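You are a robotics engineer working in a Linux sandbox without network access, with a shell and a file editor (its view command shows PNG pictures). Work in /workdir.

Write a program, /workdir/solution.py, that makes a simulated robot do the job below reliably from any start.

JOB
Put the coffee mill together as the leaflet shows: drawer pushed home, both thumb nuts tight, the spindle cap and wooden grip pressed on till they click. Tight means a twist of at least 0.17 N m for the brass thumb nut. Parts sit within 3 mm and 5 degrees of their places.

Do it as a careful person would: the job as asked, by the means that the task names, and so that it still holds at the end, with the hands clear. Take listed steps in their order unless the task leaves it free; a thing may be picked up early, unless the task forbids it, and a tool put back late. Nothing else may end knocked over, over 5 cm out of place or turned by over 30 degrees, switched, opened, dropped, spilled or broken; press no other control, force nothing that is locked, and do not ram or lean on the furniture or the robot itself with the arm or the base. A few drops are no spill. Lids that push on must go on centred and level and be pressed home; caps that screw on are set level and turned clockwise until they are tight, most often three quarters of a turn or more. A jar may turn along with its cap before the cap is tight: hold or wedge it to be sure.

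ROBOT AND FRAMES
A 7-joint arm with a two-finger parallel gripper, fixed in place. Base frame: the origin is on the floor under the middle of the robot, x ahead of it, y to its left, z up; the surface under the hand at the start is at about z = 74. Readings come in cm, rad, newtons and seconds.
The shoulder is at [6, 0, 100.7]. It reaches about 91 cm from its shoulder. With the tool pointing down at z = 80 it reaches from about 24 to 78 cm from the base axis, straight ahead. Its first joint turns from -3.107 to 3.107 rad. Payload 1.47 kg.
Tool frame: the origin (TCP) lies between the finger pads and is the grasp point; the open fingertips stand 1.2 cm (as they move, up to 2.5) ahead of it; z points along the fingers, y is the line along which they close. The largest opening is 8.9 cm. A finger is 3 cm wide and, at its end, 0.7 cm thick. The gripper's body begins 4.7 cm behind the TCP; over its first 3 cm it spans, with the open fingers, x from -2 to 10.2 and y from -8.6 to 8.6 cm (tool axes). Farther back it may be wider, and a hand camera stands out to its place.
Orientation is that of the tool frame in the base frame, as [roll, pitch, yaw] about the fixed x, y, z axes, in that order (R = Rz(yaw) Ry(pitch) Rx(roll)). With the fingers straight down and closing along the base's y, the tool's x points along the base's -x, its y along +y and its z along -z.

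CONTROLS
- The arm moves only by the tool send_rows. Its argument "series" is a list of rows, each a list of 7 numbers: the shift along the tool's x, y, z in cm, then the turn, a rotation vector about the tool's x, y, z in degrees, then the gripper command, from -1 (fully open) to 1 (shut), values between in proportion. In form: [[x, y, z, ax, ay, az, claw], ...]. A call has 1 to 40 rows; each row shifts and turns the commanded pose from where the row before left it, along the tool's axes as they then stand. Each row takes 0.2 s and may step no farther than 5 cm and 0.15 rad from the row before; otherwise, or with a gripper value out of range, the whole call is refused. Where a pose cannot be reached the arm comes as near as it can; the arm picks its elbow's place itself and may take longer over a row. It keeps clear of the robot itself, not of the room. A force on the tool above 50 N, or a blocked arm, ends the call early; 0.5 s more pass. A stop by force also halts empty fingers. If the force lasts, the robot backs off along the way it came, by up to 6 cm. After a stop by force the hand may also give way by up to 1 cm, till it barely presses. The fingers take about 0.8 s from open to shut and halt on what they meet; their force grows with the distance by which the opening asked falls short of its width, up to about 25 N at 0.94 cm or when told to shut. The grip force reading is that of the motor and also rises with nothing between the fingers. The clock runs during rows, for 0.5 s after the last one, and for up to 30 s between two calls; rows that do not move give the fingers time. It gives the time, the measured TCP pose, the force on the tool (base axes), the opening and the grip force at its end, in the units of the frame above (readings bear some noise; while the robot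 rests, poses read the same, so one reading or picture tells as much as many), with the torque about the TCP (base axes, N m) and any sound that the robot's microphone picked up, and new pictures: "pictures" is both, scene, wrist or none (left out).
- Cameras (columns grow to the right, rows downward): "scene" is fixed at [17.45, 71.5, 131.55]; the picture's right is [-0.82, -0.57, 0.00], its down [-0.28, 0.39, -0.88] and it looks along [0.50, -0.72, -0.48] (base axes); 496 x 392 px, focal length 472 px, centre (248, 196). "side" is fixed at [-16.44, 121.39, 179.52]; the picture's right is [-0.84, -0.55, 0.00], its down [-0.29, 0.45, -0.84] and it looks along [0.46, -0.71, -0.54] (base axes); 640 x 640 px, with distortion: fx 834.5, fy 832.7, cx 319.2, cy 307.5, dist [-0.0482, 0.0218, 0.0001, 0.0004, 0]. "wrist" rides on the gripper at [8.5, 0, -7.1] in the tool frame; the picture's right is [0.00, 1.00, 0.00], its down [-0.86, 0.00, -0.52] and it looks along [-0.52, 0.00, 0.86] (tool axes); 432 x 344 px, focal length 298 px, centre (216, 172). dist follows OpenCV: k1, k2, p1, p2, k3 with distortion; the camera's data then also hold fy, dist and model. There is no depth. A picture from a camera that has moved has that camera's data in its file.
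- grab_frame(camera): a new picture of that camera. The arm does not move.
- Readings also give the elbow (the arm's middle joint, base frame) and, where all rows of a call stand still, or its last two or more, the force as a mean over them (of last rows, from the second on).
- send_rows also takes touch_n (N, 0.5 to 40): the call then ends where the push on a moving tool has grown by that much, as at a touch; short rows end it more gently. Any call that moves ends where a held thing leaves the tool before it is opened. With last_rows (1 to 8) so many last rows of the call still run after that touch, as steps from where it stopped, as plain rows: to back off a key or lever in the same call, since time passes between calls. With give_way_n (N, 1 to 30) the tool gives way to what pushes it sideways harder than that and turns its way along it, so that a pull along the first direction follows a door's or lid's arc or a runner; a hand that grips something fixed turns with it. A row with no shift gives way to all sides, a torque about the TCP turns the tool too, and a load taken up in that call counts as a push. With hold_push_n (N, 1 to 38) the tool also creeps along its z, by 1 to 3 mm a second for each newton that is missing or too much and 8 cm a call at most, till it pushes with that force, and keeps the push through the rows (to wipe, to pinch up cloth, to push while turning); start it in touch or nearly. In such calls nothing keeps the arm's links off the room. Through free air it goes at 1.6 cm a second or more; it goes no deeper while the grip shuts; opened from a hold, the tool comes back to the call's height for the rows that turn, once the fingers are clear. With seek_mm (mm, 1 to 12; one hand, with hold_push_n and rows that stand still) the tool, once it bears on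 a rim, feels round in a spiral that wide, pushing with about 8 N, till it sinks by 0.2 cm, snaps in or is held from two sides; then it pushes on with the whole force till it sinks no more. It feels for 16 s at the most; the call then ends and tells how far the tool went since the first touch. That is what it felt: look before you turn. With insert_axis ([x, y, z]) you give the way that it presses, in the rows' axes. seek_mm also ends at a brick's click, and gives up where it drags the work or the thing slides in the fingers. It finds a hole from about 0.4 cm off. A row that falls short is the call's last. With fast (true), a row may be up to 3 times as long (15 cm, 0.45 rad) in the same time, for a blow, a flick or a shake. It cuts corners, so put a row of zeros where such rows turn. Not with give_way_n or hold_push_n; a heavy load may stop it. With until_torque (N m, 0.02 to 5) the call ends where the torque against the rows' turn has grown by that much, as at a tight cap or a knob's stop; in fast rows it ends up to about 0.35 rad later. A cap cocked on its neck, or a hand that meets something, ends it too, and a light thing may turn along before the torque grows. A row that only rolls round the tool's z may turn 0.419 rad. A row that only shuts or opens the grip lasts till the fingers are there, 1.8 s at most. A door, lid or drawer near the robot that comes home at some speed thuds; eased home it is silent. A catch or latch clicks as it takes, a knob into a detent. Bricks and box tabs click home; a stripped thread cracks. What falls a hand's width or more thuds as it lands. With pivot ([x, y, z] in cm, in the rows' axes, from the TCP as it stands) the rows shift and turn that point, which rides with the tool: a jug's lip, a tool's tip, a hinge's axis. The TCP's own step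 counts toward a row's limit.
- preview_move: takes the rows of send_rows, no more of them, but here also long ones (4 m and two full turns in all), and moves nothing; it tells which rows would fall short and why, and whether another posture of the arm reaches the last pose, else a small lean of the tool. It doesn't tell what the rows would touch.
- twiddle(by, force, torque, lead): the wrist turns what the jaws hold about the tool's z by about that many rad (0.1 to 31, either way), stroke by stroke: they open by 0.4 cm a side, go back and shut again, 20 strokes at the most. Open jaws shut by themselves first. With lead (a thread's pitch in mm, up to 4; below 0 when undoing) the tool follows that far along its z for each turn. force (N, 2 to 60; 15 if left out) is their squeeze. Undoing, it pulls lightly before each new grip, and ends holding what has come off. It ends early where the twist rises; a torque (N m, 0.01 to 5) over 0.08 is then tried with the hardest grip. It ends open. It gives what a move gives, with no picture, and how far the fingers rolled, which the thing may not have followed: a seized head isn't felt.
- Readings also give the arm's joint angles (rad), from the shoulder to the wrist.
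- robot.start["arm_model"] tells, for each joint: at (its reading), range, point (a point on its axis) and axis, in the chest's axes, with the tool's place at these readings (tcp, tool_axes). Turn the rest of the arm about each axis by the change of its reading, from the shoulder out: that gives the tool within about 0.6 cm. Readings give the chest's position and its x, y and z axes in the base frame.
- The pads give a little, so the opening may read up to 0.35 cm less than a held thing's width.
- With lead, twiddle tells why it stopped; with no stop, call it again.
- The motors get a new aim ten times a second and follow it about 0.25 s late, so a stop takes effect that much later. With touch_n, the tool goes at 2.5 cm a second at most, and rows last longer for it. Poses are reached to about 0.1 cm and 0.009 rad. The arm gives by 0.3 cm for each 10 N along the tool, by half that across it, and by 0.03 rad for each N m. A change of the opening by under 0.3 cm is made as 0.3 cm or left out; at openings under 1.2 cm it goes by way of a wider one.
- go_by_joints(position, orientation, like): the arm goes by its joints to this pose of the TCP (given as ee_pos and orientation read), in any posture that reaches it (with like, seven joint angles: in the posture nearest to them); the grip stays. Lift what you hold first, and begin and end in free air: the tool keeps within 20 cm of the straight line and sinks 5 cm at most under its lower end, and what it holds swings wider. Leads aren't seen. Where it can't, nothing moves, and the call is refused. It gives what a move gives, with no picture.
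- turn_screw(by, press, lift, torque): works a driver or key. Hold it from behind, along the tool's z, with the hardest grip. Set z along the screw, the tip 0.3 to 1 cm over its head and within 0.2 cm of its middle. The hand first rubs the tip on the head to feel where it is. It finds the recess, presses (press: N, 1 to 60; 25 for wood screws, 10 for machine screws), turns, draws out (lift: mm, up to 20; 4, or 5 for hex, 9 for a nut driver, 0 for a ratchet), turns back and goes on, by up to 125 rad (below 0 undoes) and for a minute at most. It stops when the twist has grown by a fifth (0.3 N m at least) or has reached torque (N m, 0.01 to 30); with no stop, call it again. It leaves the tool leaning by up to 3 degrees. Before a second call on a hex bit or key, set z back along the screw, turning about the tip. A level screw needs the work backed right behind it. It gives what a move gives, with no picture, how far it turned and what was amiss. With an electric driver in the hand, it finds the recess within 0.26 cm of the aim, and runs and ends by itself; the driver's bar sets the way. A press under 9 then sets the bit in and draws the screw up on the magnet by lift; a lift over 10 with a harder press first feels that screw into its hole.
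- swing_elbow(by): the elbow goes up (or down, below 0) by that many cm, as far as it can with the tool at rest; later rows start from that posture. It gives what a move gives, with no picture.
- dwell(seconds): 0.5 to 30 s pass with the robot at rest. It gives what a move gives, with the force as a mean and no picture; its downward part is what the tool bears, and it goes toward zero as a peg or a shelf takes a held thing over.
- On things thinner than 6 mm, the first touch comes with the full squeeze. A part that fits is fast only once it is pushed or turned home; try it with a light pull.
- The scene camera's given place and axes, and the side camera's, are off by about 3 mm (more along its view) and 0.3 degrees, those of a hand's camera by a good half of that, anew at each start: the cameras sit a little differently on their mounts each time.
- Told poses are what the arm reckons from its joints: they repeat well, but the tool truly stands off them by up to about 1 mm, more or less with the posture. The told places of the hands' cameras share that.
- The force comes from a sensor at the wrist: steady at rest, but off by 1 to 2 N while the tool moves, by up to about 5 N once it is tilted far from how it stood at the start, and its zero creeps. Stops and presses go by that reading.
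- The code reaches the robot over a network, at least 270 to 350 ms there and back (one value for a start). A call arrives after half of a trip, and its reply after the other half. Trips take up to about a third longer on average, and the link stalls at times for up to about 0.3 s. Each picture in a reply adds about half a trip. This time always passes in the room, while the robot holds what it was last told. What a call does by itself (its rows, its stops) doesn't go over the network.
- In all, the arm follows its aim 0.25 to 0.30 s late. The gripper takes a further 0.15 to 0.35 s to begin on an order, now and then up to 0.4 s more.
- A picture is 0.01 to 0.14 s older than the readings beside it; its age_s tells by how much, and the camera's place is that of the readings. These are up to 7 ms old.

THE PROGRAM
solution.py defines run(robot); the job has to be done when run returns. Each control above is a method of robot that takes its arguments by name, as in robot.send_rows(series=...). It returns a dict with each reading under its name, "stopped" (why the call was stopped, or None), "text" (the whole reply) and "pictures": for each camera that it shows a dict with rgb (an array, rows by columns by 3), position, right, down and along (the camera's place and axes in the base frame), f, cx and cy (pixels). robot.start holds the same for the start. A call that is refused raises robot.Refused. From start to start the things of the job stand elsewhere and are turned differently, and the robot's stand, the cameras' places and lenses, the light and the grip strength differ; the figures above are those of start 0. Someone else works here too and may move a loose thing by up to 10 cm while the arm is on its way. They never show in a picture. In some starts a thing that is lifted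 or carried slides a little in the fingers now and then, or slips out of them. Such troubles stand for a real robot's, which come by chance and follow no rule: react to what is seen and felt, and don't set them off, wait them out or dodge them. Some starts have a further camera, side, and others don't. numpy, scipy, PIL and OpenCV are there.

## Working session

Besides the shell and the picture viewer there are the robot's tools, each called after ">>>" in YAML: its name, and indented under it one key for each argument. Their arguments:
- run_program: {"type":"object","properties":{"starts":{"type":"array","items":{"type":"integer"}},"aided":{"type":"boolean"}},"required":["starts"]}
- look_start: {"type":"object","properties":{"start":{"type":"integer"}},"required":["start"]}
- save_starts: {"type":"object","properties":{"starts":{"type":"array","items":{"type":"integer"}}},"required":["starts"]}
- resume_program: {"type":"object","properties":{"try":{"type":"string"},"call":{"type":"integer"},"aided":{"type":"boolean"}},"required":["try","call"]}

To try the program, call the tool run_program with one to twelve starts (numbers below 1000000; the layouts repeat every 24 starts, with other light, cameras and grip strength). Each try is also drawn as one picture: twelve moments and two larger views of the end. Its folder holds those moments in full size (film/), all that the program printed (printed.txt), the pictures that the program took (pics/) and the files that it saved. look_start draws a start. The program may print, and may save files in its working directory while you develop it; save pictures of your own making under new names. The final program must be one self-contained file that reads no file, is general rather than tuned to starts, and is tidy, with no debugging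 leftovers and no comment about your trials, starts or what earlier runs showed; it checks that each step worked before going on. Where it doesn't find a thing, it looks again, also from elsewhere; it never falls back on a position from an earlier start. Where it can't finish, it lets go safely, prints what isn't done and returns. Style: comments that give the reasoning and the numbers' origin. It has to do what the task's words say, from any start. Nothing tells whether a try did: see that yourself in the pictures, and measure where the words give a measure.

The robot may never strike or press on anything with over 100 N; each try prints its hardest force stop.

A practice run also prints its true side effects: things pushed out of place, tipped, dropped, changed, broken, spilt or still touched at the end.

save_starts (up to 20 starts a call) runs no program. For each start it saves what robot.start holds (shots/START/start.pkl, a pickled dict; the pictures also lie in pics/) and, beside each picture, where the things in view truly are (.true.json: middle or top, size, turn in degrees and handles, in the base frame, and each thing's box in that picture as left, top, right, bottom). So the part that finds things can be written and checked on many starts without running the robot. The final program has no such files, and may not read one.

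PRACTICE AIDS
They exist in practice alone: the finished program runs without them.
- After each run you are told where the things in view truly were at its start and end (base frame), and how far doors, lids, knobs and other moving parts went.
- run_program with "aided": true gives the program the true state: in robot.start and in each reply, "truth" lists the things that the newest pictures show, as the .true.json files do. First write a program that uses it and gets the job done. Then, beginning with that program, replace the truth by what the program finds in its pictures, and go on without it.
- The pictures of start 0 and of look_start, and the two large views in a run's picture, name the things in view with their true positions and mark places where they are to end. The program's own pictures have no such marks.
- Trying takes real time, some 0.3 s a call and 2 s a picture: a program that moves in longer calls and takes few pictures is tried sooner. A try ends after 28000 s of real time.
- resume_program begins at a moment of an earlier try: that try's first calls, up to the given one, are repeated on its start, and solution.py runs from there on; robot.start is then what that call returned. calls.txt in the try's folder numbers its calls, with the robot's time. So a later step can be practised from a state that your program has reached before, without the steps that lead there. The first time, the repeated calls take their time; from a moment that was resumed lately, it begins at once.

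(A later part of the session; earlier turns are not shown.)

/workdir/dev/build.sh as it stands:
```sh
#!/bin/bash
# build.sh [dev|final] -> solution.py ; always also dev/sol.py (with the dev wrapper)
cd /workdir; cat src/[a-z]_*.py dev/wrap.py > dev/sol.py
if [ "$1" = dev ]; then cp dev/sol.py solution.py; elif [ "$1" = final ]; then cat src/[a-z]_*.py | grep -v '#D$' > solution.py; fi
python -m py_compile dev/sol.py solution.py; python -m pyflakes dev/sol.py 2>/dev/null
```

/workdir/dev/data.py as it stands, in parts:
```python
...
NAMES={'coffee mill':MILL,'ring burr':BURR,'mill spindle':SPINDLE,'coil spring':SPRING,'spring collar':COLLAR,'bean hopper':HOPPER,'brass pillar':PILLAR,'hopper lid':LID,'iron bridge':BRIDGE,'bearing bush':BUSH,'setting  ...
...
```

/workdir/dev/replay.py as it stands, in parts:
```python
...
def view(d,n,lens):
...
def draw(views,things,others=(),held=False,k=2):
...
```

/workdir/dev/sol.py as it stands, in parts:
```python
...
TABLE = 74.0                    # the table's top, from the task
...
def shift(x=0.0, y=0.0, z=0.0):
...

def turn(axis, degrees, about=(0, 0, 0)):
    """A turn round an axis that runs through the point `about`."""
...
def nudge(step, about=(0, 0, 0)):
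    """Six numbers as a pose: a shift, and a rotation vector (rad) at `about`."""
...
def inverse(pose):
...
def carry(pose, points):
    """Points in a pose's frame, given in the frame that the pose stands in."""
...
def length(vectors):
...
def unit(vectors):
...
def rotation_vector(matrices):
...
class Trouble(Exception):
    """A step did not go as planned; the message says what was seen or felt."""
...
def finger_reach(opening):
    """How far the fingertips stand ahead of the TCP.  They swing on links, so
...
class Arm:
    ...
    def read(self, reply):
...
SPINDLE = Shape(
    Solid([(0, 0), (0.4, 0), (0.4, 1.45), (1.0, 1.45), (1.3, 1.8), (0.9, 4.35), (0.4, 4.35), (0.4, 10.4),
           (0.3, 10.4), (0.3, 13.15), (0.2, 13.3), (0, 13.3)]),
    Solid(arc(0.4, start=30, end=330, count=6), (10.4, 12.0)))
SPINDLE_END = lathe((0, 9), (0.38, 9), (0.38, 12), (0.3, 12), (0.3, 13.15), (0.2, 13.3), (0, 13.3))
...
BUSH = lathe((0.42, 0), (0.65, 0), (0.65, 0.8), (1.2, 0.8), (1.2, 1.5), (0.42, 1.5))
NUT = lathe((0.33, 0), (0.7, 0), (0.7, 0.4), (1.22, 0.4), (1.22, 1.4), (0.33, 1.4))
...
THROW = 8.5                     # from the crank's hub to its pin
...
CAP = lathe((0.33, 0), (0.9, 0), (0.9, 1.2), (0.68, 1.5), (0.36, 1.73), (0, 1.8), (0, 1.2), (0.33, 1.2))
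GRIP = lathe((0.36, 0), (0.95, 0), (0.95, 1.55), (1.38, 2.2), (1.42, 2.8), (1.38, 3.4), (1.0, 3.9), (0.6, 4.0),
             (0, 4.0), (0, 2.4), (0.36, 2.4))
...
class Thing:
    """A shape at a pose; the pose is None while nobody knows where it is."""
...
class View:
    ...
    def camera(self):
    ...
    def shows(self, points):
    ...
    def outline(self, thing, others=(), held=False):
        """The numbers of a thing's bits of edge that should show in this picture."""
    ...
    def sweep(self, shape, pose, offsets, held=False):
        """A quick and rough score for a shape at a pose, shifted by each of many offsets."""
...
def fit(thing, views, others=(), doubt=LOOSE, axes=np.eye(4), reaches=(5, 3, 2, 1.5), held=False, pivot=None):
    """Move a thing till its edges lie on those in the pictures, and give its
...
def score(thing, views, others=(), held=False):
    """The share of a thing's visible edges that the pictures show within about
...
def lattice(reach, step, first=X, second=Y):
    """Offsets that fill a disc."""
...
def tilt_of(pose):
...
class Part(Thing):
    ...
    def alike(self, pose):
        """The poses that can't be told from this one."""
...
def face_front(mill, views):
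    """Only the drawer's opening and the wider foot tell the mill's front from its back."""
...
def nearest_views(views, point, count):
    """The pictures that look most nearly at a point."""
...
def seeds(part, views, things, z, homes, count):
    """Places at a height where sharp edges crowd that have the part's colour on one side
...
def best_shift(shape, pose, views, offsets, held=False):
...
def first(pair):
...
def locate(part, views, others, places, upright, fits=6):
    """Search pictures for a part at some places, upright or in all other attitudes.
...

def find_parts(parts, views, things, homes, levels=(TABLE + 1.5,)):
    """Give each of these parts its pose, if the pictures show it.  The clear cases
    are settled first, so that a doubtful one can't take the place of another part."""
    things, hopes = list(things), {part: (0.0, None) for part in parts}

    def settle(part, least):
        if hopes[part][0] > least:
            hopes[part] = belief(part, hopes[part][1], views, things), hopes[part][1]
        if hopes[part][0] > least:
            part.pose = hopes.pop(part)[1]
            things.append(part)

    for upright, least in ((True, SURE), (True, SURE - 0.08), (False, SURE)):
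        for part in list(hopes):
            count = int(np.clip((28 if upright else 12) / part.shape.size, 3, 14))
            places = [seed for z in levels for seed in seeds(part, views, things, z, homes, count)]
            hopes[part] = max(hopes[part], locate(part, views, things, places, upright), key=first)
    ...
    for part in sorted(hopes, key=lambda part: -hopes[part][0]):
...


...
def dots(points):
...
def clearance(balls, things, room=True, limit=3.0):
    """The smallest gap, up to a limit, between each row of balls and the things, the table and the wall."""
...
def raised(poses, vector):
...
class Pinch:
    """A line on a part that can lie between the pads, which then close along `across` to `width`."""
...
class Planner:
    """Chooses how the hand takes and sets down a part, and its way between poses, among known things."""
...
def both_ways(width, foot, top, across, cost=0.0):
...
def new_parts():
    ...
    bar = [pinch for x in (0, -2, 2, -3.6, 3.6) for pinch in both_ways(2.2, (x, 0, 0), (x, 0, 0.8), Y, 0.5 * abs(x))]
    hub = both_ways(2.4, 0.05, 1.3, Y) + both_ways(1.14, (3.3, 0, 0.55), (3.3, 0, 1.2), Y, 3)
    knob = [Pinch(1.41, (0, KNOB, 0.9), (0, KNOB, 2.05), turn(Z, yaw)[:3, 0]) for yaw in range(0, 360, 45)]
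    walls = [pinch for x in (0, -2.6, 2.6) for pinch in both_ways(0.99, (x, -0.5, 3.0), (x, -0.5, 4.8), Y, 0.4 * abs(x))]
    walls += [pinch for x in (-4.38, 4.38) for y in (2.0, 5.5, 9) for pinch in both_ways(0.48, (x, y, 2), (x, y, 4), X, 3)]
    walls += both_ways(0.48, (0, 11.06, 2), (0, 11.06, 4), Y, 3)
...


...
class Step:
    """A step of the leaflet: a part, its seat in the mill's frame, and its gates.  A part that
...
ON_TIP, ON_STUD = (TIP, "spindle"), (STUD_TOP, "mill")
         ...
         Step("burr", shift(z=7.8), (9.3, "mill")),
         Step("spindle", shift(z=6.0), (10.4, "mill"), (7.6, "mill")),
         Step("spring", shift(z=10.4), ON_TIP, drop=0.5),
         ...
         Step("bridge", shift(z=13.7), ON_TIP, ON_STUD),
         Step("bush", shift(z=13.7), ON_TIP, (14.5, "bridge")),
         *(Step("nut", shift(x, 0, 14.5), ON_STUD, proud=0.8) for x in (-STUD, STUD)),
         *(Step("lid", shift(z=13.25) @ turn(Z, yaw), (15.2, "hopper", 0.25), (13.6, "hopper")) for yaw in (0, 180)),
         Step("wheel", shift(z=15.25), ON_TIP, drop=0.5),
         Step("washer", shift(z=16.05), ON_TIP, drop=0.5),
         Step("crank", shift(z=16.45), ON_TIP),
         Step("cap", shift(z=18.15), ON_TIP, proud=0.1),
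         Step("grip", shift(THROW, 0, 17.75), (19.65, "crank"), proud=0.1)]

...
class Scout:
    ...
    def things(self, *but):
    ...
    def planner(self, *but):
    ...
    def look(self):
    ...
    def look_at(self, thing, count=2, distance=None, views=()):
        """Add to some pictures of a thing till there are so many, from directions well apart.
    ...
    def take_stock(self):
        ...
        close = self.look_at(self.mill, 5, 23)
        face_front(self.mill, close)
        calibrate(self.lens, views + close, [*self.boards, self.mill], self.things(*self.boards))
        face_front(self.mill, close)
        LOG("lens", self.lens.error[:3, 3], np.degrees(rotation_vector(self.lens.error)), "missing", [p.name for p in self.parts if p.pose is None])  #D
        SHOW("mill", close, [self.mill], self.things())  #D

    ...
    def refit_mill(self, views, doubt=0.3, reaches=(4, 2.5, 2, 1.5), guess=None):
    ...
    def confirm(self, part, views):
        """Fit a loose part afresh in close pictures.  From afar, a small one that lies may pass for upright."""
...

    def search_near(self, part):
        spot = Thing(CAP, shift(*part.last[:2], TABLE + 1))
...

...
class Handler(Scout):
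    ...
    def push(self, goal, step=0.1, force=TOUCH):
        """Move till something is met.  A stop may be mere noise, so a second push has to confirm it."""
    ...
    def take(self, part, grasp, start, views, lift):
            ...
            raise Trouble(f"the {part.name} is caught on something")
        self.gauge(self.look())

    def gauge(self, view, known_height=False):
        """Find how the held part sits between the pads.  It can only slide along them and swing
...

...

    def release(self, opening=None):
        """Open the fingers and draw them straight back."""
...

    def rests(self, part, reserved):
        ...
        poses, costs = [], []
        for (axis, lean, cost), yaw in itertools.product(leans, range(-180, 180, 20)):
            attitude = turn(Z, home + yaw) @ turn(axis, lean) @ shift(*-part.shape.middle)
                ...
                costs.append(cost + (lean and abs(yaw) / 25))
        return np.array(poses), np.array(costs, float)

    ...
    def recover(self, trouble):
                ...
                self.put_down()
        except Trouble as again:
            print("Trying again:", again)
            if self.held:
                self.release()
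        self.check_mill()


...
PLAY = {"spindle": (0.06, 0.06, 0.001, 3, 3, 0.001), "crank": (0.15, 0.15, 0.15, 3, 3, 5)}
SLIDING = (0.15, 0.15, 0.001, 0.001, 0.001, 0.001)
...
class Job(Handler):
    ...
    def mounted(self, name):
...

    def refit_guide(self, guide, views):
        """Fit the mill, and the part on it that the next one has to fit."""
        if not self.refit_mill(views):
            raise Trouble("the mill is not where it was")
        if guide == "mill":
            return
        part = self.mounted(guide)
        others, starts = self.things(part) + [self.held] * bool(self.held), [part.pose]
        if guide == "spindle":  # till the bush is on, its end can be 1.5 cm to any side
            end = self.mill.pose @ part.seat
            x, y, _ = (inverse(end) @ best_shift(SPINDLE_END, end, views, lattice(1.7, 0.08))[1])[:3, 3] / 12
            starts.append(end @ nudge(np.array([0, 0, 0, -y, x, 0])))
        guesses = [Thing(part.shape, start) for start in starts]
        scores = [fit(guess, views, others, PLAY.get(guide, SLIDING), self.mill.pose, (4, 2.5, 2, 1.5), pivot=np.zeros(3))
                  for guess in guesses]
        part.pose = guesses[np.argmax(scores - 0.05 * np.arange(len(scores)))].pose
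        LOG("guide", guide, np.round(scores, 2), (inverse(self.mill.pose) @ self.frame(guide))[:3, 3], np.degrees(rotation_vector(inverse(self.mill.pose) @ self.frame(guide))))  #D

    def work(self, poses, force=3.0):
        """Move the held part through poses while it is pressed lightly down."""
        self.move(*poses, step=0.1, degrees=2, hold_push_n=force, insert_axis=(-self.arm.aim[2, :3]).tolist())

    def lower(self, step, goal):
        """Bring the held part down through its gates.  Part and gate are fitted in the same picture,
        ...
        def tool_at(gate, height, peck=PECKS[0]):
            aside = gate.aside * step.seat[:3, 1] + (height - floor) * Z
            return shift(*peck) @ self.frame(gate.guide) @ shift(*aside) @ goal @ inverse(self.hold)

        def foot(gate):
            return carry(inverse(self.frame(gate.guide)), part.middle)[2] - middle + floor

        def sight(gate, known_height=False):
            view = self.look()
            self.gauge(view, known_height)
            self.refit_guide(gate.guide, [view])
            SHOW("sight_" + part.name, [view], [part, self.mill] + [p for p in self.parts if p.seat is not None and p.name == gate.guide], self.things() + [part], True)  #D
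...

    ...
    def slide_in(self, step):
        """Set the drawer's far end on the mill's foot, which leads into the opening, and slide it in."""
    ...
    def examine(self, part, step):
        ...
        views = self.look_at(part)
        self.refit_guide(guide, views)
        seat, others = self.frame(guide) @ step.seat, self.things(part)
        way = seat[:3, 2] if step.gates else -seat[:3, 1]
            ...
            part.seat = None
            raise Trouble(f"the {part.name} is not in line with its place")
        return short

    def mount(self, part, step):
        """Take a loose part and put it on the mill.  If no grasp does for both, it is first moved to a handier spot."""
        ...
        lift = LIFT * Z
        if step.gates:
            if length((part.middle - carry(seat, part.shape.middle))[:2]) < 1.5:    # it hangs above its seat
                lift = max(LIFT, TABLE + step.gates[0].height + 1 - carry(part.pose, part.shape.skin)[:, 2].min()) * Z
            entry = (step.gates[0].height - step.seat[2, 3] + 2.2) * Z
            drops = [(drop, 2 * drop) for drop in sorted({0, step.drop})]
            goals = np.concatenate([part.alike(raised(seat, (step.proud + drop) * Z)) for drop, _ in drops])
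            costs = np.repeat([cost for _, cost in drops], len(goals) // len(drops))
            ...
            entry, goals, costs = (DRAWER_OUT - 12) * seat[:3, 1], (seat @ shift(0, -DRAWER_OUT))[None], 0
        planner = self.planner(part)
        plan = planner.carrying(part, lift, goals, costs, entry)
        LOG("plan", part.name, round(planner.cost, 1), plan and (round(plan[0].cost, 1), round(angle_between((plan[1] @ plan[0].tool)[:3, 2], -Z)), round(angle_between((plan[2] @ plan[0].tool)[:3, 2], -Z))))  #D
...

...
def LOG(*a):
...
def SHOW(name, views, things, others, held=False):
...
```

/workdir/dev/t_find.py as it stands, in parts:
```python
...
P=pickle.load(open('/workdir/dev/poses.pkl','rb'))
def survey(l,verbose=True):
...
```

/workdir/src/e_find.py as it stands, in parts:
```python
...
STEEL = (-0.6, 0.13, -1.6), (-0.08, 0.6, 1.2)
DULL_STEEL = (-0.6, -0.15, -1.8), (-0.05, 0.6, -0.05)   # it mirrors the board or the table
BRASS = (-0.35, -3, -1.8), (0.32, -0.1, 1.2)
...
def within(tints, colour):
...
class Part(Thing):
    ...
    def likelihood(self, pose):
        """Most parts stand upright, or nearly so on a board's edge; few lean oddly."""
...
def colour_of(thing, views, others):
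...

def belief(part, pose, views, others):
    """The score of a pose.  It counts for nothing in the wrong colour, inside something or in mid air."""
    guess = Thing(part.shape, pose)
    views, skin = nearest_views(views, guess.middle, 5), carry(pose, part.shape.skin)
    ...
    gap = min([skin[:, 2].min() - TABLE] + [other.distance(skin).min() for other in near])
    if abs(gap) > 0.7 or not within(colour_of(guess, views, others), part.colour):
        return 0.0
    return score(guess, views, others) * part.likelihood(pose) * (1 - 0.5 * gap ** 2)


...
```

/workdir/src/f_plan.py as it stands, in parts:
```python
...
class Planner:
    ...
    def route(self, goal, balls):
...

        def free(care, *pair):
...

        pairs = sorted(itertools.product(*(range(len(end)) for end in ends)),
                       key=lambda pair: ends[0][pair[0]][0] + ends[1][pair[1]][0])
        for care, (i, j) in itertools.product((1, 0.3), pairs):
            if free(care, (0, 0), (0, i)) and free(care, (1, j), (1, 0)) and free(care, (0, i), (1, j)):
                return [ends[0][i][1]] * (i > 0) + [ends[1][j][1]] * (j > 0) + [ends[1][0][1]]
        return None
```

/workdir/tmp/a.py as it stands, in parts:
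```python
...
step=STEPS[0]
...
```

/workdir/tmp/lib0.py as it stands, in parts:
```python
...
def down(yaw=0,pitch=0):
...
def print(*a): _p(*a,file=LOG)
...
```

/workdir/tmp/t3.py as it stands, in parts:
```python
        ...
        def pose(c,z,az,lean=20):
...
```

```bash
cd /workdir; grep -m1 -B7 -A8 "slid too far" runs/032_start139/log.txt | cut -c1-150 | grep -v "glide\|route"; python - <<'EOF'
def sub(f,a,b):
    s=open(f).read(); assert s.count(a)==1,(f,a,s.count(a)); open(f,'w').write(s.replace(a,b))
sub('src/f_plan.py','''        pairs = sorted(''','''        def ladder(care, side, top):
            """Straight in the joints is bowed in the room, so a way up may have to call at lower poses."""
            for rung in range(top):
                if free(care, (side, rung), (side, top)) and (below := ladder(care, side, rung)):
                    return below + [ends[side][top][1]]
            return [] if top else [ends[side][0][1]]

        pairs = sorted(''')
sub('src/f_plan.py','''            if free(care, (0, 0), (0, i)) and free(care, (1, j), (1, 0)) and free(care, (0, i), (1, j)):
                return [ends[0][i][1]] * (i > 0) + [ends[1][j][1]] * (j > 0) + [ends[1][0][1]]
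''','''            if (up := ladder(care, 0, i)) and (down := ladder(care, 1, j)) and free(care, (0, i), (1, j)):
                return up[1:] + down[::-1]
''')
# colour
sub('src/e_find.py','''DULL_STEEL = (-0.6, -0.15, -1.8), (-0.05, 0.6, -0.05) ''','''DULL_STEEL = (-0.6, -0.15, -1.8), (0.0, 0.6, -0.05) ''')
sub('src/e_find.py','''def belief(part, pose, views, others):
    """The score of a pose.  It counts for nothing in the wrong colour, inside something or in mid air."""''','''def belief(part, pose, views, others):
    """The score of a pose.  It counts for nothing inside something or in mid air, and for less
    the more its colour is off; metal mirrors what is round it, so a little off is no fault."""''')
sub('src/e_find.py','''    if abs(gap) > 0.7 or not within(colour_of(guess, views, others), part.colour):
        return 0.0
    return score(guess, views, others) * part.likelihood(pose) * (1 - 0.5 * gap ** 2)
''','''    if abs(gap) > 0.7:
        return 0.0
    tint = colour_of(guess, views, others)
    off = length((tint - np.clip(tint, *part.colour)) / (0.15, 0.15, 0.4))
    return score(guess, views, others) * part.likelihood(pose) * (1 - 0.5 * gap ** 2) * np.exp(-off ** 2)
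''')
EOF
cat dev/t_find.py; cat dev/data.py | head -50
```

```text
 946.9 #499 stall? 18.82 16.5 [0.6 0.3 1.3]
 964.3 #506 gauge bridge 0.72 0.72 [ 0.01 -0.   -0.01] [-0.29 -0.67  0.15] 2.19
 964.3 #506       true iron bridge [54.3, 4.9, 93.1] tilt 8 yaw -91.0 mine-true [-0.05 -0.   -0.02] tilt 171.8
 964.3 #506 mill 0.73 moved [-0.02 -0.01] 0.2
 964.3 #506       true iron bridge [54.3, 4.9, 93.1] tilt 8 yaw -91.0 mine-true [-0.05 -0.   -0.02] tilt 171.8
 964.3 #506 TROUBLE the bridge has slid too far in the fingers
 980.6 #516 mill 0.51 moved [ 0.04 -0.  ] -0.4
 986.3 #520 confirm bridge [0.0, 0.0, 0.0] (array([54.52,  4.93, 93.77]), 175)
import sys,time; sys.path.insert(0,'/workdir/dev')
from data import *
P=pickle.load(open('/workdir/dev/poses.pkl','rb'))
def survey(l,verbose=True):
    d=dataset(l); lens,V=views_of(d); S=V[:18]; t=time.time()
    learn_table_tint(lens,S); B=find_boards(S); m=find_mill(S); calibrate(lens,S,[*B,m],[m]); face_front(m,nearest_views(S,m.middle,7)); lf=find_leaflet(S,B[1])
    C=find_clutter(S,[m,lf]); known=[*B,m,lf,*C]; out=[]; parts=new_parts()
    find_parts(parts,S,known,[b.middle for b in B])
    for p in parts:
        if p.pose is None: out.append(f'!!{p.name} missing'); continue
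        tr=[length(carry(q,p.shape.middle)-p.middle) for n,q,_ in P[l][1] if NAMES[n] is p.shape]
        e=min(tr) if tr else 0
        if p.worth<.58 or e>.4 or (tilt_of(p.pose)>20 and p.name!='grip'): out.append(f"{p.name} {p.worth:.2f} e{e:.1f} {np.round(p.middle,1).tolist()} t{tilt_of(p.pose):.0f}")
    if verbose: print(l,f'{time.time()-t:.0f}s',' | '.join(out),flush=True)
    return lens,V,known,parts
if __name__=='__main__':
    for l in map(int,sys.argv[1:]):
        lens,V,known,parts=survey(l)
        pickle.dump((lens.error,lens.table_tint,[t.pose for t in known[:4]],[p.pose for p in parts]),open(f'/workdir/tmp/world{l}.pkl','wb'))
import pickle,glob,cv2,numpy as np,sys
sys.path.insert(0,'/workdir/tmp')
np.set_printoptions(precision=2,suppress=True,linewidth=170)
def dataset(l):
    d=pickle.load(open(glob.glob(f'/workdir/runs/0[23][90]_start{96+l}/data.pkl')[0],'rb'))
    for v in d['views']: v['rgb']=cv2.imdecode(v['png'],1)
    return d
from sol import *
from geo import tile
def views_of(d):
    lens=Lens(d['views'][0],d['views'][0]['tool']); V=[]
    for v in d['views']:
        V.append(View(v,lens,v['opening'])); V[-1].name=v['name']
    return lens,V
NAMES={'coffee mill':MILL,'ring burr':BURR,'mill spindle':SPINDLE,'coil spring':SPRING,'spring collar':COLLAR,'bean hopper':HOPPER,'brass pillar':PILLAR,'hopper lid':LID,'iron bridge':BRIDGE,'bearing bush':BUSH,'setting wheel':WHEEL,'fibre washer':WASHER,'crank handle':CRANK,'mill drawer':DRAWER,'brass thumb nut':NUT,'spindle cap':CAP,'wooden grip':GRIP}
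def true_things(truth):
    out=[]
    for t in truth:
        if t['name'] not in NAMES: continue
        s=NAMES[t['name']]; T=Thing(s,shift(*t['centre'])@turn(Z,t['yaw'])@shift(*-s.middle)); T.name=t['name']; T.tilt=t['tilt']; T.t=t; out.append(T)
    return out
def draw(view,things,k=3,focus=None,others=None,held=(),edges=True,gamma=.7,pad=14):
    im=(255*(view.rgb[...,::-1]/255.)**gamma).astype(np.uint8); o=np.zeros(2)
    if focus is not None:
        px=view.project(carry(focus.pose,focus.shape.skin))[0]; a=np.clip(px.min(0)-pad,0,view.size-20).astype(int); b=np.clip(px.max(0)+pad,a+20,view.size).astype(int)
        im=im[a[1]:b[1],a[0]:b[0]]; o=a
        if k>20: k=k/max(im.shape[:2])
    im=cv2.resize(im,None,fx=k,fy=k,interpolation=cv2.INTER_CUBIC)
    P=lambda p:tuple(np.int32(((p-o+.5)*k-.5)*8))
    if edges:
        for p in view.edges[0]: cv2.circle(im,P(p),4,(255,255,0),-1,8,3)
    for t in things:
        n=view.outline(t,[x for x in (things if others is None else others) if x is not t],t in held)
        pts,_,miss,_=view.match(t,n,2)
        for p,m in zip(view.project(pts)[0],miss): cv2.circle(im,P(p),8,(0,255,0) if abs(m)<1 else (0,0,255),-1,16,3)
    return im
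def old_views(pattern,lens=None):
    V=[]
    for f in sorted(glob.glob('/workdir/runs/'+pattern)):
        c=pickle.load(open(f,'rb')); T=shift(*c['p']); T[:3,:3]=c['R']
        lens=lens or Lens(c,T); V.append(View(c,lens,c.get('opening',8.88))); V[-1].name=f.split('/')[-1][:-4]; V[-1].truth=c.get('truth')
    return lens,V
```

```bash
cd /workdir; cat > dev/ed.py <<'EOF'
def sub(f,a,b):
    f='/workdir/src/'+[n for n in __import__('os').listdir('/workdir/src') if n.startswith(f+'_')][0]
    s=open(f).read(); assert s.count(a)==1,(f,a[:80],s.count(a)); open(f,'w').write(s.replace(a,b))
def between(f,a,z,b):
    "replace from the start of a up to (not including) z"
    f='/workdir/src/'+[n for n in __import__('os').listdir('/workdir/src') if n.startswith(f+'_')][0]
    s=open(f).read(); assert s.count(a)==1,(f,a[:80],s.count(a)); i=s.index(a); k=s.index(z,i+1) if z else len(s); open(f,'w').write(s[:i]+b+s[k:])
EOF
cat > tmp/e.py <<'EOF'
import sys; sys.path.insert(0,'/workdir/dev')
from ed import *
between('i','    def gauge(','    def release(','''    def gauge(self, view, way=Z):
        """Find how the held part sits between the pads.  It can only slide along them and swing round
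        the line on which they close.  One picture can't tell a slide along its line of sight, so the
        `way` in which the part is expected to be off is given; mostly that is the way it would fall."""
        part, tool, others = self.held, view.tool, self.things()
        pinch = carry(self.grasp.tool, (finger_reach(self.grasp.width) - 0.6) * Z)
        fixed, axes = unit(np.cross(tool[:3, 1], way)), np.eye(4)
        axes[:3, :3] = np.transpose([fixed, tool[:3, 1], np.cross(fixed, tool[:3, 1])])

        def refined(pose, slide, swing):
            guess = Thing(part.shape, pose)
            return fit(guess, [view], others, (0.001, 0.1, slide, 1, swing, 1), axes, (3, 2, 1.5), True, pinch), guess.pose

        worth, pose = refined(tool @ self.hold, 0.15, 1.5)
        offsets = lattice(3.5, 0.12, fixed, axes[:3, 2])
        bias = 0.12 * np.sqrt(2 * np.abs(offsets @ fixed) + 0.15 * np.abs(offsets @ axes[:3, 2]))
        found = []
        for swing in range(-60, 61, 4):
            swung = turn(tool[:3, 1], swing, carry(pose, pinch)) @ pose
            scores = view.sweep(part.shape, swung, offsets, True) - bias - 0.001 * abs(swing)
            found.append((scores.max(), shift(*offsets[scores.argmax()]) @ swung))
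        slid = max((refined(guess, 0.3, 3) for _, guess in sorted(found, key=first)[-3:]), key=first)
        if slid[0] > worth + 0.1:
            worth, pose = slid
        change = inverse(tool) @ pose @ inverse(self.hold)  #D
        LOG("gauge", part.name, round(worth, 2), round(slid[0], 2), carry(pose, pinch) - carry(tool @ self.hold, pinch), np.degrees(rotation_vector(change)), self.arm.opening)  #D
        self.hold, part.pose = inverse(tool) @ pose, pose
        SHOW("gauge_" + part.name, [view], [part], others, True)  #D
        return worth

''')
sub('i','''        self.gauge(self.look())

    def gauge''','''        view = self.look()      # so far its place is equally unsure in all directions
        self.gauge(view, np.cross(part.middle - view.camera[:3, 3], view.tool[:3, 1]))

    def gauge''')
between('i','''        for (axis, lean, cost), yaw in itertools.product(leans''','''        return np.array(poses)''','''        for axis, lean, cost in leans:
            for yaw in range(-180, 180, 20) if lean or part.spins else [0]:
                for pose in part.alike(turn(Z, home + yaw) @ turn(axis, lean) @ shift(*-part.shape.middle)):
                    poses.append(shift(*spot[:2], TABLE - carry(pose, part.shape.skin)[:, 2].min()) @ pose)
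                    costs.append(cost + (lean and abs(yaw) / 25))
''')
sub('g','''    hub = both_ways(2.4, 0.05, 1.3, Y) + both_ways(1.14, (3.3, 0, 0.55), (3.3, 0, 1.2), Y, 3)
''','''    hub = [Pinch(2.4, 0.05, 1.3, Y), Pinch(2.4, 0.05, 1.3, -Y, 3)]     # on the arm's side, the camera can't see the spindle
    hub += both_ways(1.14, (3.3, 0, 0.55), (3.3, 0, 1.2), Y, 4) + both_ways(0.64, (THROW, 0, 1.4), (THROW, 0, 3.1), X, 6)
''')
sub('g','''for yaw in range(0, 360, 45)]
''','''for yaw in range(0, 360, 45)]
    knob += [pinch for x in (0, -0.9, 0.9) for pinch in both_ways(4.35, (x - 0.6, 3.37, 0.5), (x + 0.6, 3.37, 0.5), Y, 8)]
''')
sub('g','''shift(z=15.25), ON_TIP''','''shift(z=15.3), ON_TIP''')
sub('g','''shift(z=16.05), ON_TIP''','''shift(z=16.1), ON_TIP''')
sub('g','''shift(z=16.45), ON_TIP''','''shift(z=16.55), ON_TIP''')
sub('g','''shift(z=18.15), ON_TIP''','''shift(z=18.2), ON_TIP''')
sub('g','''shift(THROW, 0, 17.75), (19.65, "crank")''','''shift(THROW, 0, 17.85), (19.75, "crank")''')
sub('g','''Step("bush", shift(z=13.7)''','''Step("bush", shift(z=13.75)''')
sub('g','''Step("spindle", shift(z=6.0)''','''Step("spindle", shift(z=6.02)''')
between('j','    def refit_guide(','    def work(','''    def refit_guide(self, guide, views):
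        """Fit the mill, and the part on it that the next one has to fit, if enough of that shows."""
        if not self.refit_mill(views):
            raise Trouble("the mill is not where it was")
        if guide == "mill":
            return
        part = self.mounted(guide)
        others, starts = self.things(part) + [self.held] * bool(self.held), [part.pose]
        if guide == "spindle":
            if sum(len(view.outline(Thing(SPINDLE_END, part.pose), others)) for view in views) < 40:
                return
            end = self.mill.pose @ part.seat    # till the bush is on, its end can be 1.5 cm to any side
            x, y, _ = (inverse(end) @ best_shift(SPINDLE_END, end, views, lattice(1.7, 0.08))[1])[:3, 3] / 12
            starts.append(end @ nudge(np.array([0, 0, 0, -y, x, 0])))
        guesses = [Thing(part.shape, start) for start in starts]
        scores = [fit(guess, views, others, PLAY.get(guide, SLIDING), self.mill.pose, (4, 2.5, 2, 1.5), pivot=np.zeros(3))
                  for guess in guesses]
        if max(scores) > 0.33:
            part.pose = guesses[np.argmax(scores - 0.1 * np.arange(len(scores)))].pose
        LOG("guide", guide, np.round(scores, 2), (inverse(self.mill.pose) @ part.pose @ inverse(part.seat) @ shift(z=19))[:3, 3], np.degrees(rotation_vector(inverse(self.mill.pose) @ self.frame(guide))))  #D

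''')
sub('j','''            aside = gate.aside * step.seat[:3, 1] + (height - floor) * Z
            return shift(*peck) @ self.frame(gate.guide) @ shift(*aside) @ goal @ inverse(self.hold)
''','''            frame, aside = self.frame(gate.guide), gate.aside * step.seat[:3, 1] + (height - floor) * Z
            if gate.guide == "spindle":     # the part follows its lean, but stays level
                frame = raised(self.mill.pose, carry(frame, height * Z) - carry(self.mill.pose, height * Z))
            return shift(*peck) @ frame @ shift(*aside) @ goal @ inverse(self.hold)
''')
sub('j','''            return carry(inverse(self.frame(gate.guide)), part.middle)[2] - middle + floor
''','''            frame = self.mill.pose if gate.guide == "spindle" else self.frame(gate.guide)
            return carry(inverse(frame), part.middle)[2] - middle + floor
''')
sub('j','''            self.gauge(view, known_height)
''','''            self.gauge(view, np.cross(view.tool[:3, 1], Z) if known_height else Z)
''')
sub('j','''        if step.gates:
            self.lower(step, plan[2])
        else:
            self.slide_in(step)
        self.release()
''','''        try:
            self.lower(step, plan[2]) if step.gates else self.slide_in(step)
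        except Trouble:
            if step.gates and length((self.arm.pose @ self.hold)[:2, 3] - seat[:2, 3]) < 3:     # straight up and off again
                lowest = carry(self.arm.pose @ self.hold, part.shape.skin)[:, 2].min()
                self.push(raised(self.arm.aim, max(0, TABLE + step.gates[0].height + 1.5 - lowest) * Z), 0.4, 12)
            raise
        self.release()
''')
sub('j','''        planner = self.planner(part)
        plan = planner''','''        planner = Planner(self.arm, [Thing(SPINDLE, self.mill.pose @ thing.seat) if thing.shape is SPINDLE and thing.seat is not None
                                     else thing for thing in self.things(part)])    # a leaning spindle gives way
        plan = planner''')
sub('j','''        self.refit_guide(guide, views)
        seat, others''','''        self.refit_guide("spindle" if guide == "burr" else guide, views)    # the bridge will hide the spindle
        seat, others''')
sub('j','''            raise Trouble(f"the {part.name} is not in line with its place")
''','''            raise Trouble(f"the {part.name} is not in line with its place")
        if part.name not in PLAY:       # the others rest flat, whatever the fit's noise says
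            part.pose = raised(seat, part.middle - carry(seat, part.shape.middle))
''')
EOF
python tmp/e.py; sed -i 's/if p.worth<.58 or e>.4/if e>.4/; s/{p.worth:.2f} //' dev/t_find.py; bash dev/build.sh dev; export OMP_NUM_THREADS=1 OPENBLAS_NUM_THREADS=1; python tmp/a.py | sed -n 8p | cut -c1-200; (python dev/t_find.py 0 1 2 3 4 5 6 7 8 9 10 11 > tmp/f1.txt & python dev/t_find.py 12 13 14 15 16 17 18 19 20 21 22 23 > tmp/f2.txt; wait); cat tmp/f1.txt tmp/f2.txt
```

```text
[array([-0.81,  0.96,  0.  ,  1.08,  0.48,  0.74, -0.83]), array([ 0.35, -0.51,  0.  ,  2.42, -0.49,  1.42,  1.94]), array([ 0.31, -0.38,  0.  ,  2.64, -0.56,  1.11,  2.09]), array([ 0.27, -0.2 ,  0. 
0 14s 
1 16s pillar e0.5 [70.0, 28.2, 77.5] t10
2 12s 
3 14s nut e0.0 [55.9, 35.3, 75.0] t43
4 18s pillar e0.1 [61.9, 28.2, 74.8] t90
5 24s pillar e0.6 [65.7, 10.2, 75.0] t87 | cap e0.0 [46.9, -28.1, 74.9] t85
6 13s 
7 24s 
8 20s 
9 15s 
10 14s nut e6.6 [52.5, 33.3, 75.4] t6
11 19s bush e0.3 [47.1, 32.3, 74.7] t21 | !!grip missing
12 16s nut e0.0 [57.6, 25.4, 74.9] t40
13 14s 
14 12s 
15 14s 
16 16s cap e0.0 [47.3, -19.0, 74.9] t91
17 13s 
18 14s 
19 17s 
20 17s 
21 21s 
22 15s 
23 17s nut e0.0 [58.7, 46.0, 75.1] t89
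```

```bash
cd /workdir; export OMP_NUM_THREADS=1 OPENBLAS_NUM_THREADS=1; cat > tmp/a.py <<'EOF'
import sys; sys.path.insert(0,'dev')
from t_find import *
l=int(sys.argv[1])
lens,V,known,parts=survey(l,False)
for p in parts:
    if p.name in('nut','bush','cap','grip','pillar') and p.pose is not None:
        o=[t for t in known+parts if t is not p and t.pose is not None]
        print(l,p.name,p.middle,round(tilt_of(p.pose)),round(belief(p,p.pose,V[:18],o),2),colour_of(p,nearest_views(V[:18],p.middle,5),o))
print([(n,carry(q,NAMES[n].middle).round(1).tolist()) for n,q,_ in P[l][1] if NAMES[n] in(NUT,BUSH,CAP,GRIP)])
EOF
python tmp/a.py 10 & python tmp/a.py 11 > tmp/f1.txt; wait; cat tmp/f1.txt
```

```text
10 pillar [69.57 16.67 77.15] 0 0.85 [-0.2  -0.63 -0.57]
10 pillar [74.11 38.9  76.39] 1 0.86 [ 0.23 -0.95 -0.89]
10 bush [57.05 20.05 75.53] 2 0.83 [ 0.25 -0.3   0.  ]
10 nut [53.8  39.77 74.68] 1 0.81 [ 0.03 -0.65 -0.42]
10 nut [52.47 33.31 75.44] 6 0.78 [ 0.   -0.47 -0.01]
10 cap [ 58.73 -34.56  75.76] 1 0.77 [ 0.   -0.95 -0.7 ]
10 grip [ 52.72 -44.03  76.25] 88 0.74 [ 0.02 -0.11 -0.05]
[('bearing bush', [57.0, 20.1, 75.5]), ('brass thumb nut', [53.7, 39.7, 74.7])]
11 pillar [76.31 17.01 77.12] 0 0.84 [-0.02 -0.79 -0.65]
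11 pillar [71.56 15.59 77.11] 0 0.77 [-0.2  -0.51 -0.55]
11 bush [47.14 32.32 74.7 ] 21 0.49 [ 0.44 -0.78 -0.98]
11 nut [53.59 33.94 75.53] 6 0.76 [-0.   -0.49 -0.18]
11 nut [55.93 28.63 75.5 ] 3 0.81 [-0.   -0.46 -0.1 ]
11 cap [ 50.93 -43.38  75.81] 2 0.74 [ 0.03 -0.79 -0.66]
[('bearing bush', [47.2, 32.2, 75.0])]
```

```bash
cd /workdir; export OMP_NUM_THREADS=1 OPENBLAS_NUM_THREADS=1; cat > tmp/a.py <<'EOF'
import sys; sys.path.insert(0,'dev')
from t_find import *
lens,V,known,parts=survey(11,False)
S=V[:18]; g=parts[-1]; o=known+[p for p in parts if p.pose is not None]
sd=seeds(g,S,o,TABLE+1.5,[b.middle for b in known[:2]],12)
for s in sd: 
    w,p=locate(g,S,o,[s],False); print(s,round(w,2),p is not None and carry(p,GRIP.middle))
print(known[1].middle)
W=nearest_views(S,known[1].middle-8*X,3)
cv2.imwrite('tmp/z.png',np.hstack([draw(v,[],1,edges=False) for v in W]))
EOF
python tmp/a.py
```

```text
[ 74.5 -53.5  75.5] 0.42 [ 75.34 -52.76  75.81]
[ 35.5 -41.   75.5] 0.15 [ 34.68 -42.56  75.49]
[96.5 12.5 75.5] 0.0 False
[46.5 36.  75.5] 0.24 [46.91 33.23 74.97]
[96.5 25.  75.5] 0.16 [99.71 24.98 75.5 ]
[78.5 42.5 75.5] 0.15 [78.77 43.74 76.08]
[38.  13.  75.5] 0.23 [35.73  9.93 75.37]
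[61.5  3.5 75.5] 0.17 [62.62  2.34 77.35]
[46.  17.5 75.5] 0.25 [48.38 16.43 76.54]
[ 43.  -17.   75.5] 0.0 False
[ 61.  -19.   75.5] 0.04 [ 58.52 -22.43  76.23]
[31.5 21.  75.5] 0.37 [30.51 18.32 75.06]
[ 63.52 -32.97  74.92]
```

View /workdir/tmp/z.png

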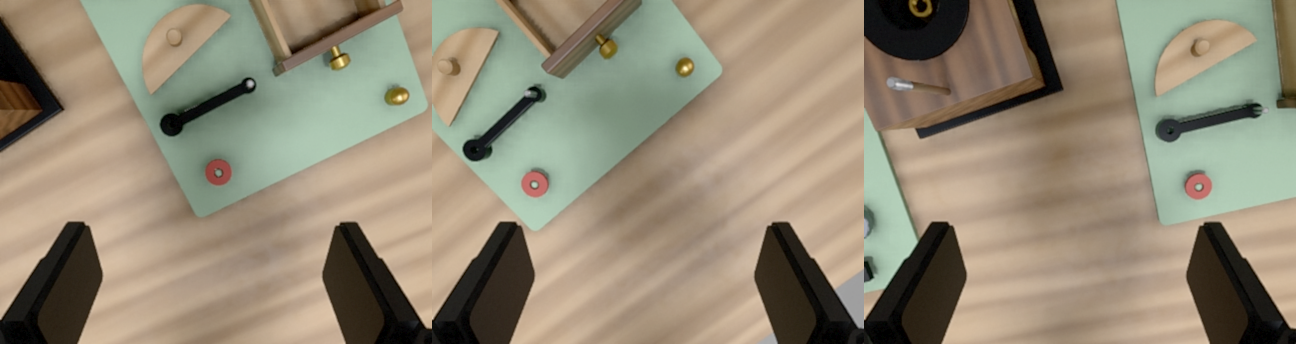

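```bash
cd /workdir; cat > tmp/e.py <<'EOF'
import sys; sys.path.insert(0,'/workdir/dev')
from ed import *
between('h','    def search_near(',None,'''    def suspects(self, part, views, places):
        """The few poses at these places that the pictures speak for at all, the likeliest first."""
        others = self.things(part)
        found = [max((locate(part, views, others, [place], upright, 3) for upright in (True, False)), key=first)
                 for place in places]
        LOG("suspects", part.name, [(round(w, 2), carry(p, part.shape.middle).round()) for w, p in sorted(found, key=first)[::-1][:4] if w])  #D
        return [pose for worth, pose in sorted(found, key=first)[::-1][:3] if worth > 0.3]

    def search_near(self, part):
        views = self.look_at(Thing(CAP, shift(*part.last[:2], TABLE + 1)), 4, 32)
        return self.suspects(part, views, seeds(part, views, self.things(), TABLE + 1.5, [part.last], 8))

    def search_on_mill(self, part):
        """A part may lie on the mill at any height, so the search starts from each spot where a small ball would rest."""
        spots = self.mill.pose[:3, 3] + lattice(9, 1.2 + 0.8 * part.shape.size)
        columns = spots[:, None] + np.arange(17, 0, -0.4)[:, None] * Z
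        gaps = clearance(dots(columns.reshape(-1, 3))[:, None], self.things(), limit=0.6).reshape(len(spots), -1)
        spots = columns[np.arange(len(spots)), np.argmax(gaps < 0.5, 1)] + 0.6 * Z
        return self.suspects(part, self.look_at(Thing(CAP, self.mill.pose @ shift(z=11)), 4, 22), spots)

    def search_table(self, part, views=None):
        views, homes = views or self.survey(), [thing.middle for thing in (*self.boards, self.mill)]
        return self.suspects(part, views, seeds(part, views, self.things(), TABLE + 1.5, homes, 16))

    def inspect(self, part, poses):
        """Look closely at some poses till one proves to be the part's.  Gives the pictures that show it, or None."""
        for part.pose in poses:
            try:
                if self.confirm(part, views := self.look_at(part)):
                    return views
            except Trouble as trouble:
                print(f"No close look for the {part.name}:", trouble)
        part.pose = None

    def find(self, part):
        """Get close pictures of a loose part.  If it isn't where it was, look ever farther round for it."""
        searches = [self.search_table]
        if part.pose is not None:
            part.last = part.middle
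            if views := self.inspect(part, [part.pose]):
                return views
        if part.last is not None:
            by_mill = length((part.last - self.mill.middle)[:2]) < 14
            searches = [self.search_on_mill] * by_mill + [self.search_near, self.search_table] + [self.search_on_mill] * (not by_mill)
        for search in searches:
            LOG("search", part.name, search.__name__, part.last)  #D
            if views := self.inspect(part, search(part)):
                return views
        raise Trouble(f"the {part.name} is nowhere to be seen")
''')
sub('h','''        face_front(self.mill, close)
        LOG("lens"''','''        face_front(self.mill, close)
        for part in self.parts:         # wood on the bare table, say, is hard to tell from afar
            if part.pose is None:
                self.inspect(part, self.search_table(part, views))
        LOG("lens"''')
sub('h','by_mill = length((part.last - self.mill.middle)[:2]) < 14','by_mill = bool(length((part.last - self.mill.middle)[:2]) < 14)')
sub('e','def find_parts(parts, views, things, homes, levels=(TABLE + 1.5,)):','def find_parts(parts, views, things, homes):')
sub('e','places = [seed for z in levels for seed in seeds(part, views, things, z, homes, count)]','places = seeds(part, views, things, TABLE + 1.5, homes, count)')
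sub('i','''        except Trouble as again:
            print("Trying again:", again)
''','''        except Trouble as again:
            print("Trying again:", again)
            LOG("TROUBLE", again)  #D
''')
EOF
python tmp/e.py; bash dev/build.sh dev
```

```text
(no output)
```

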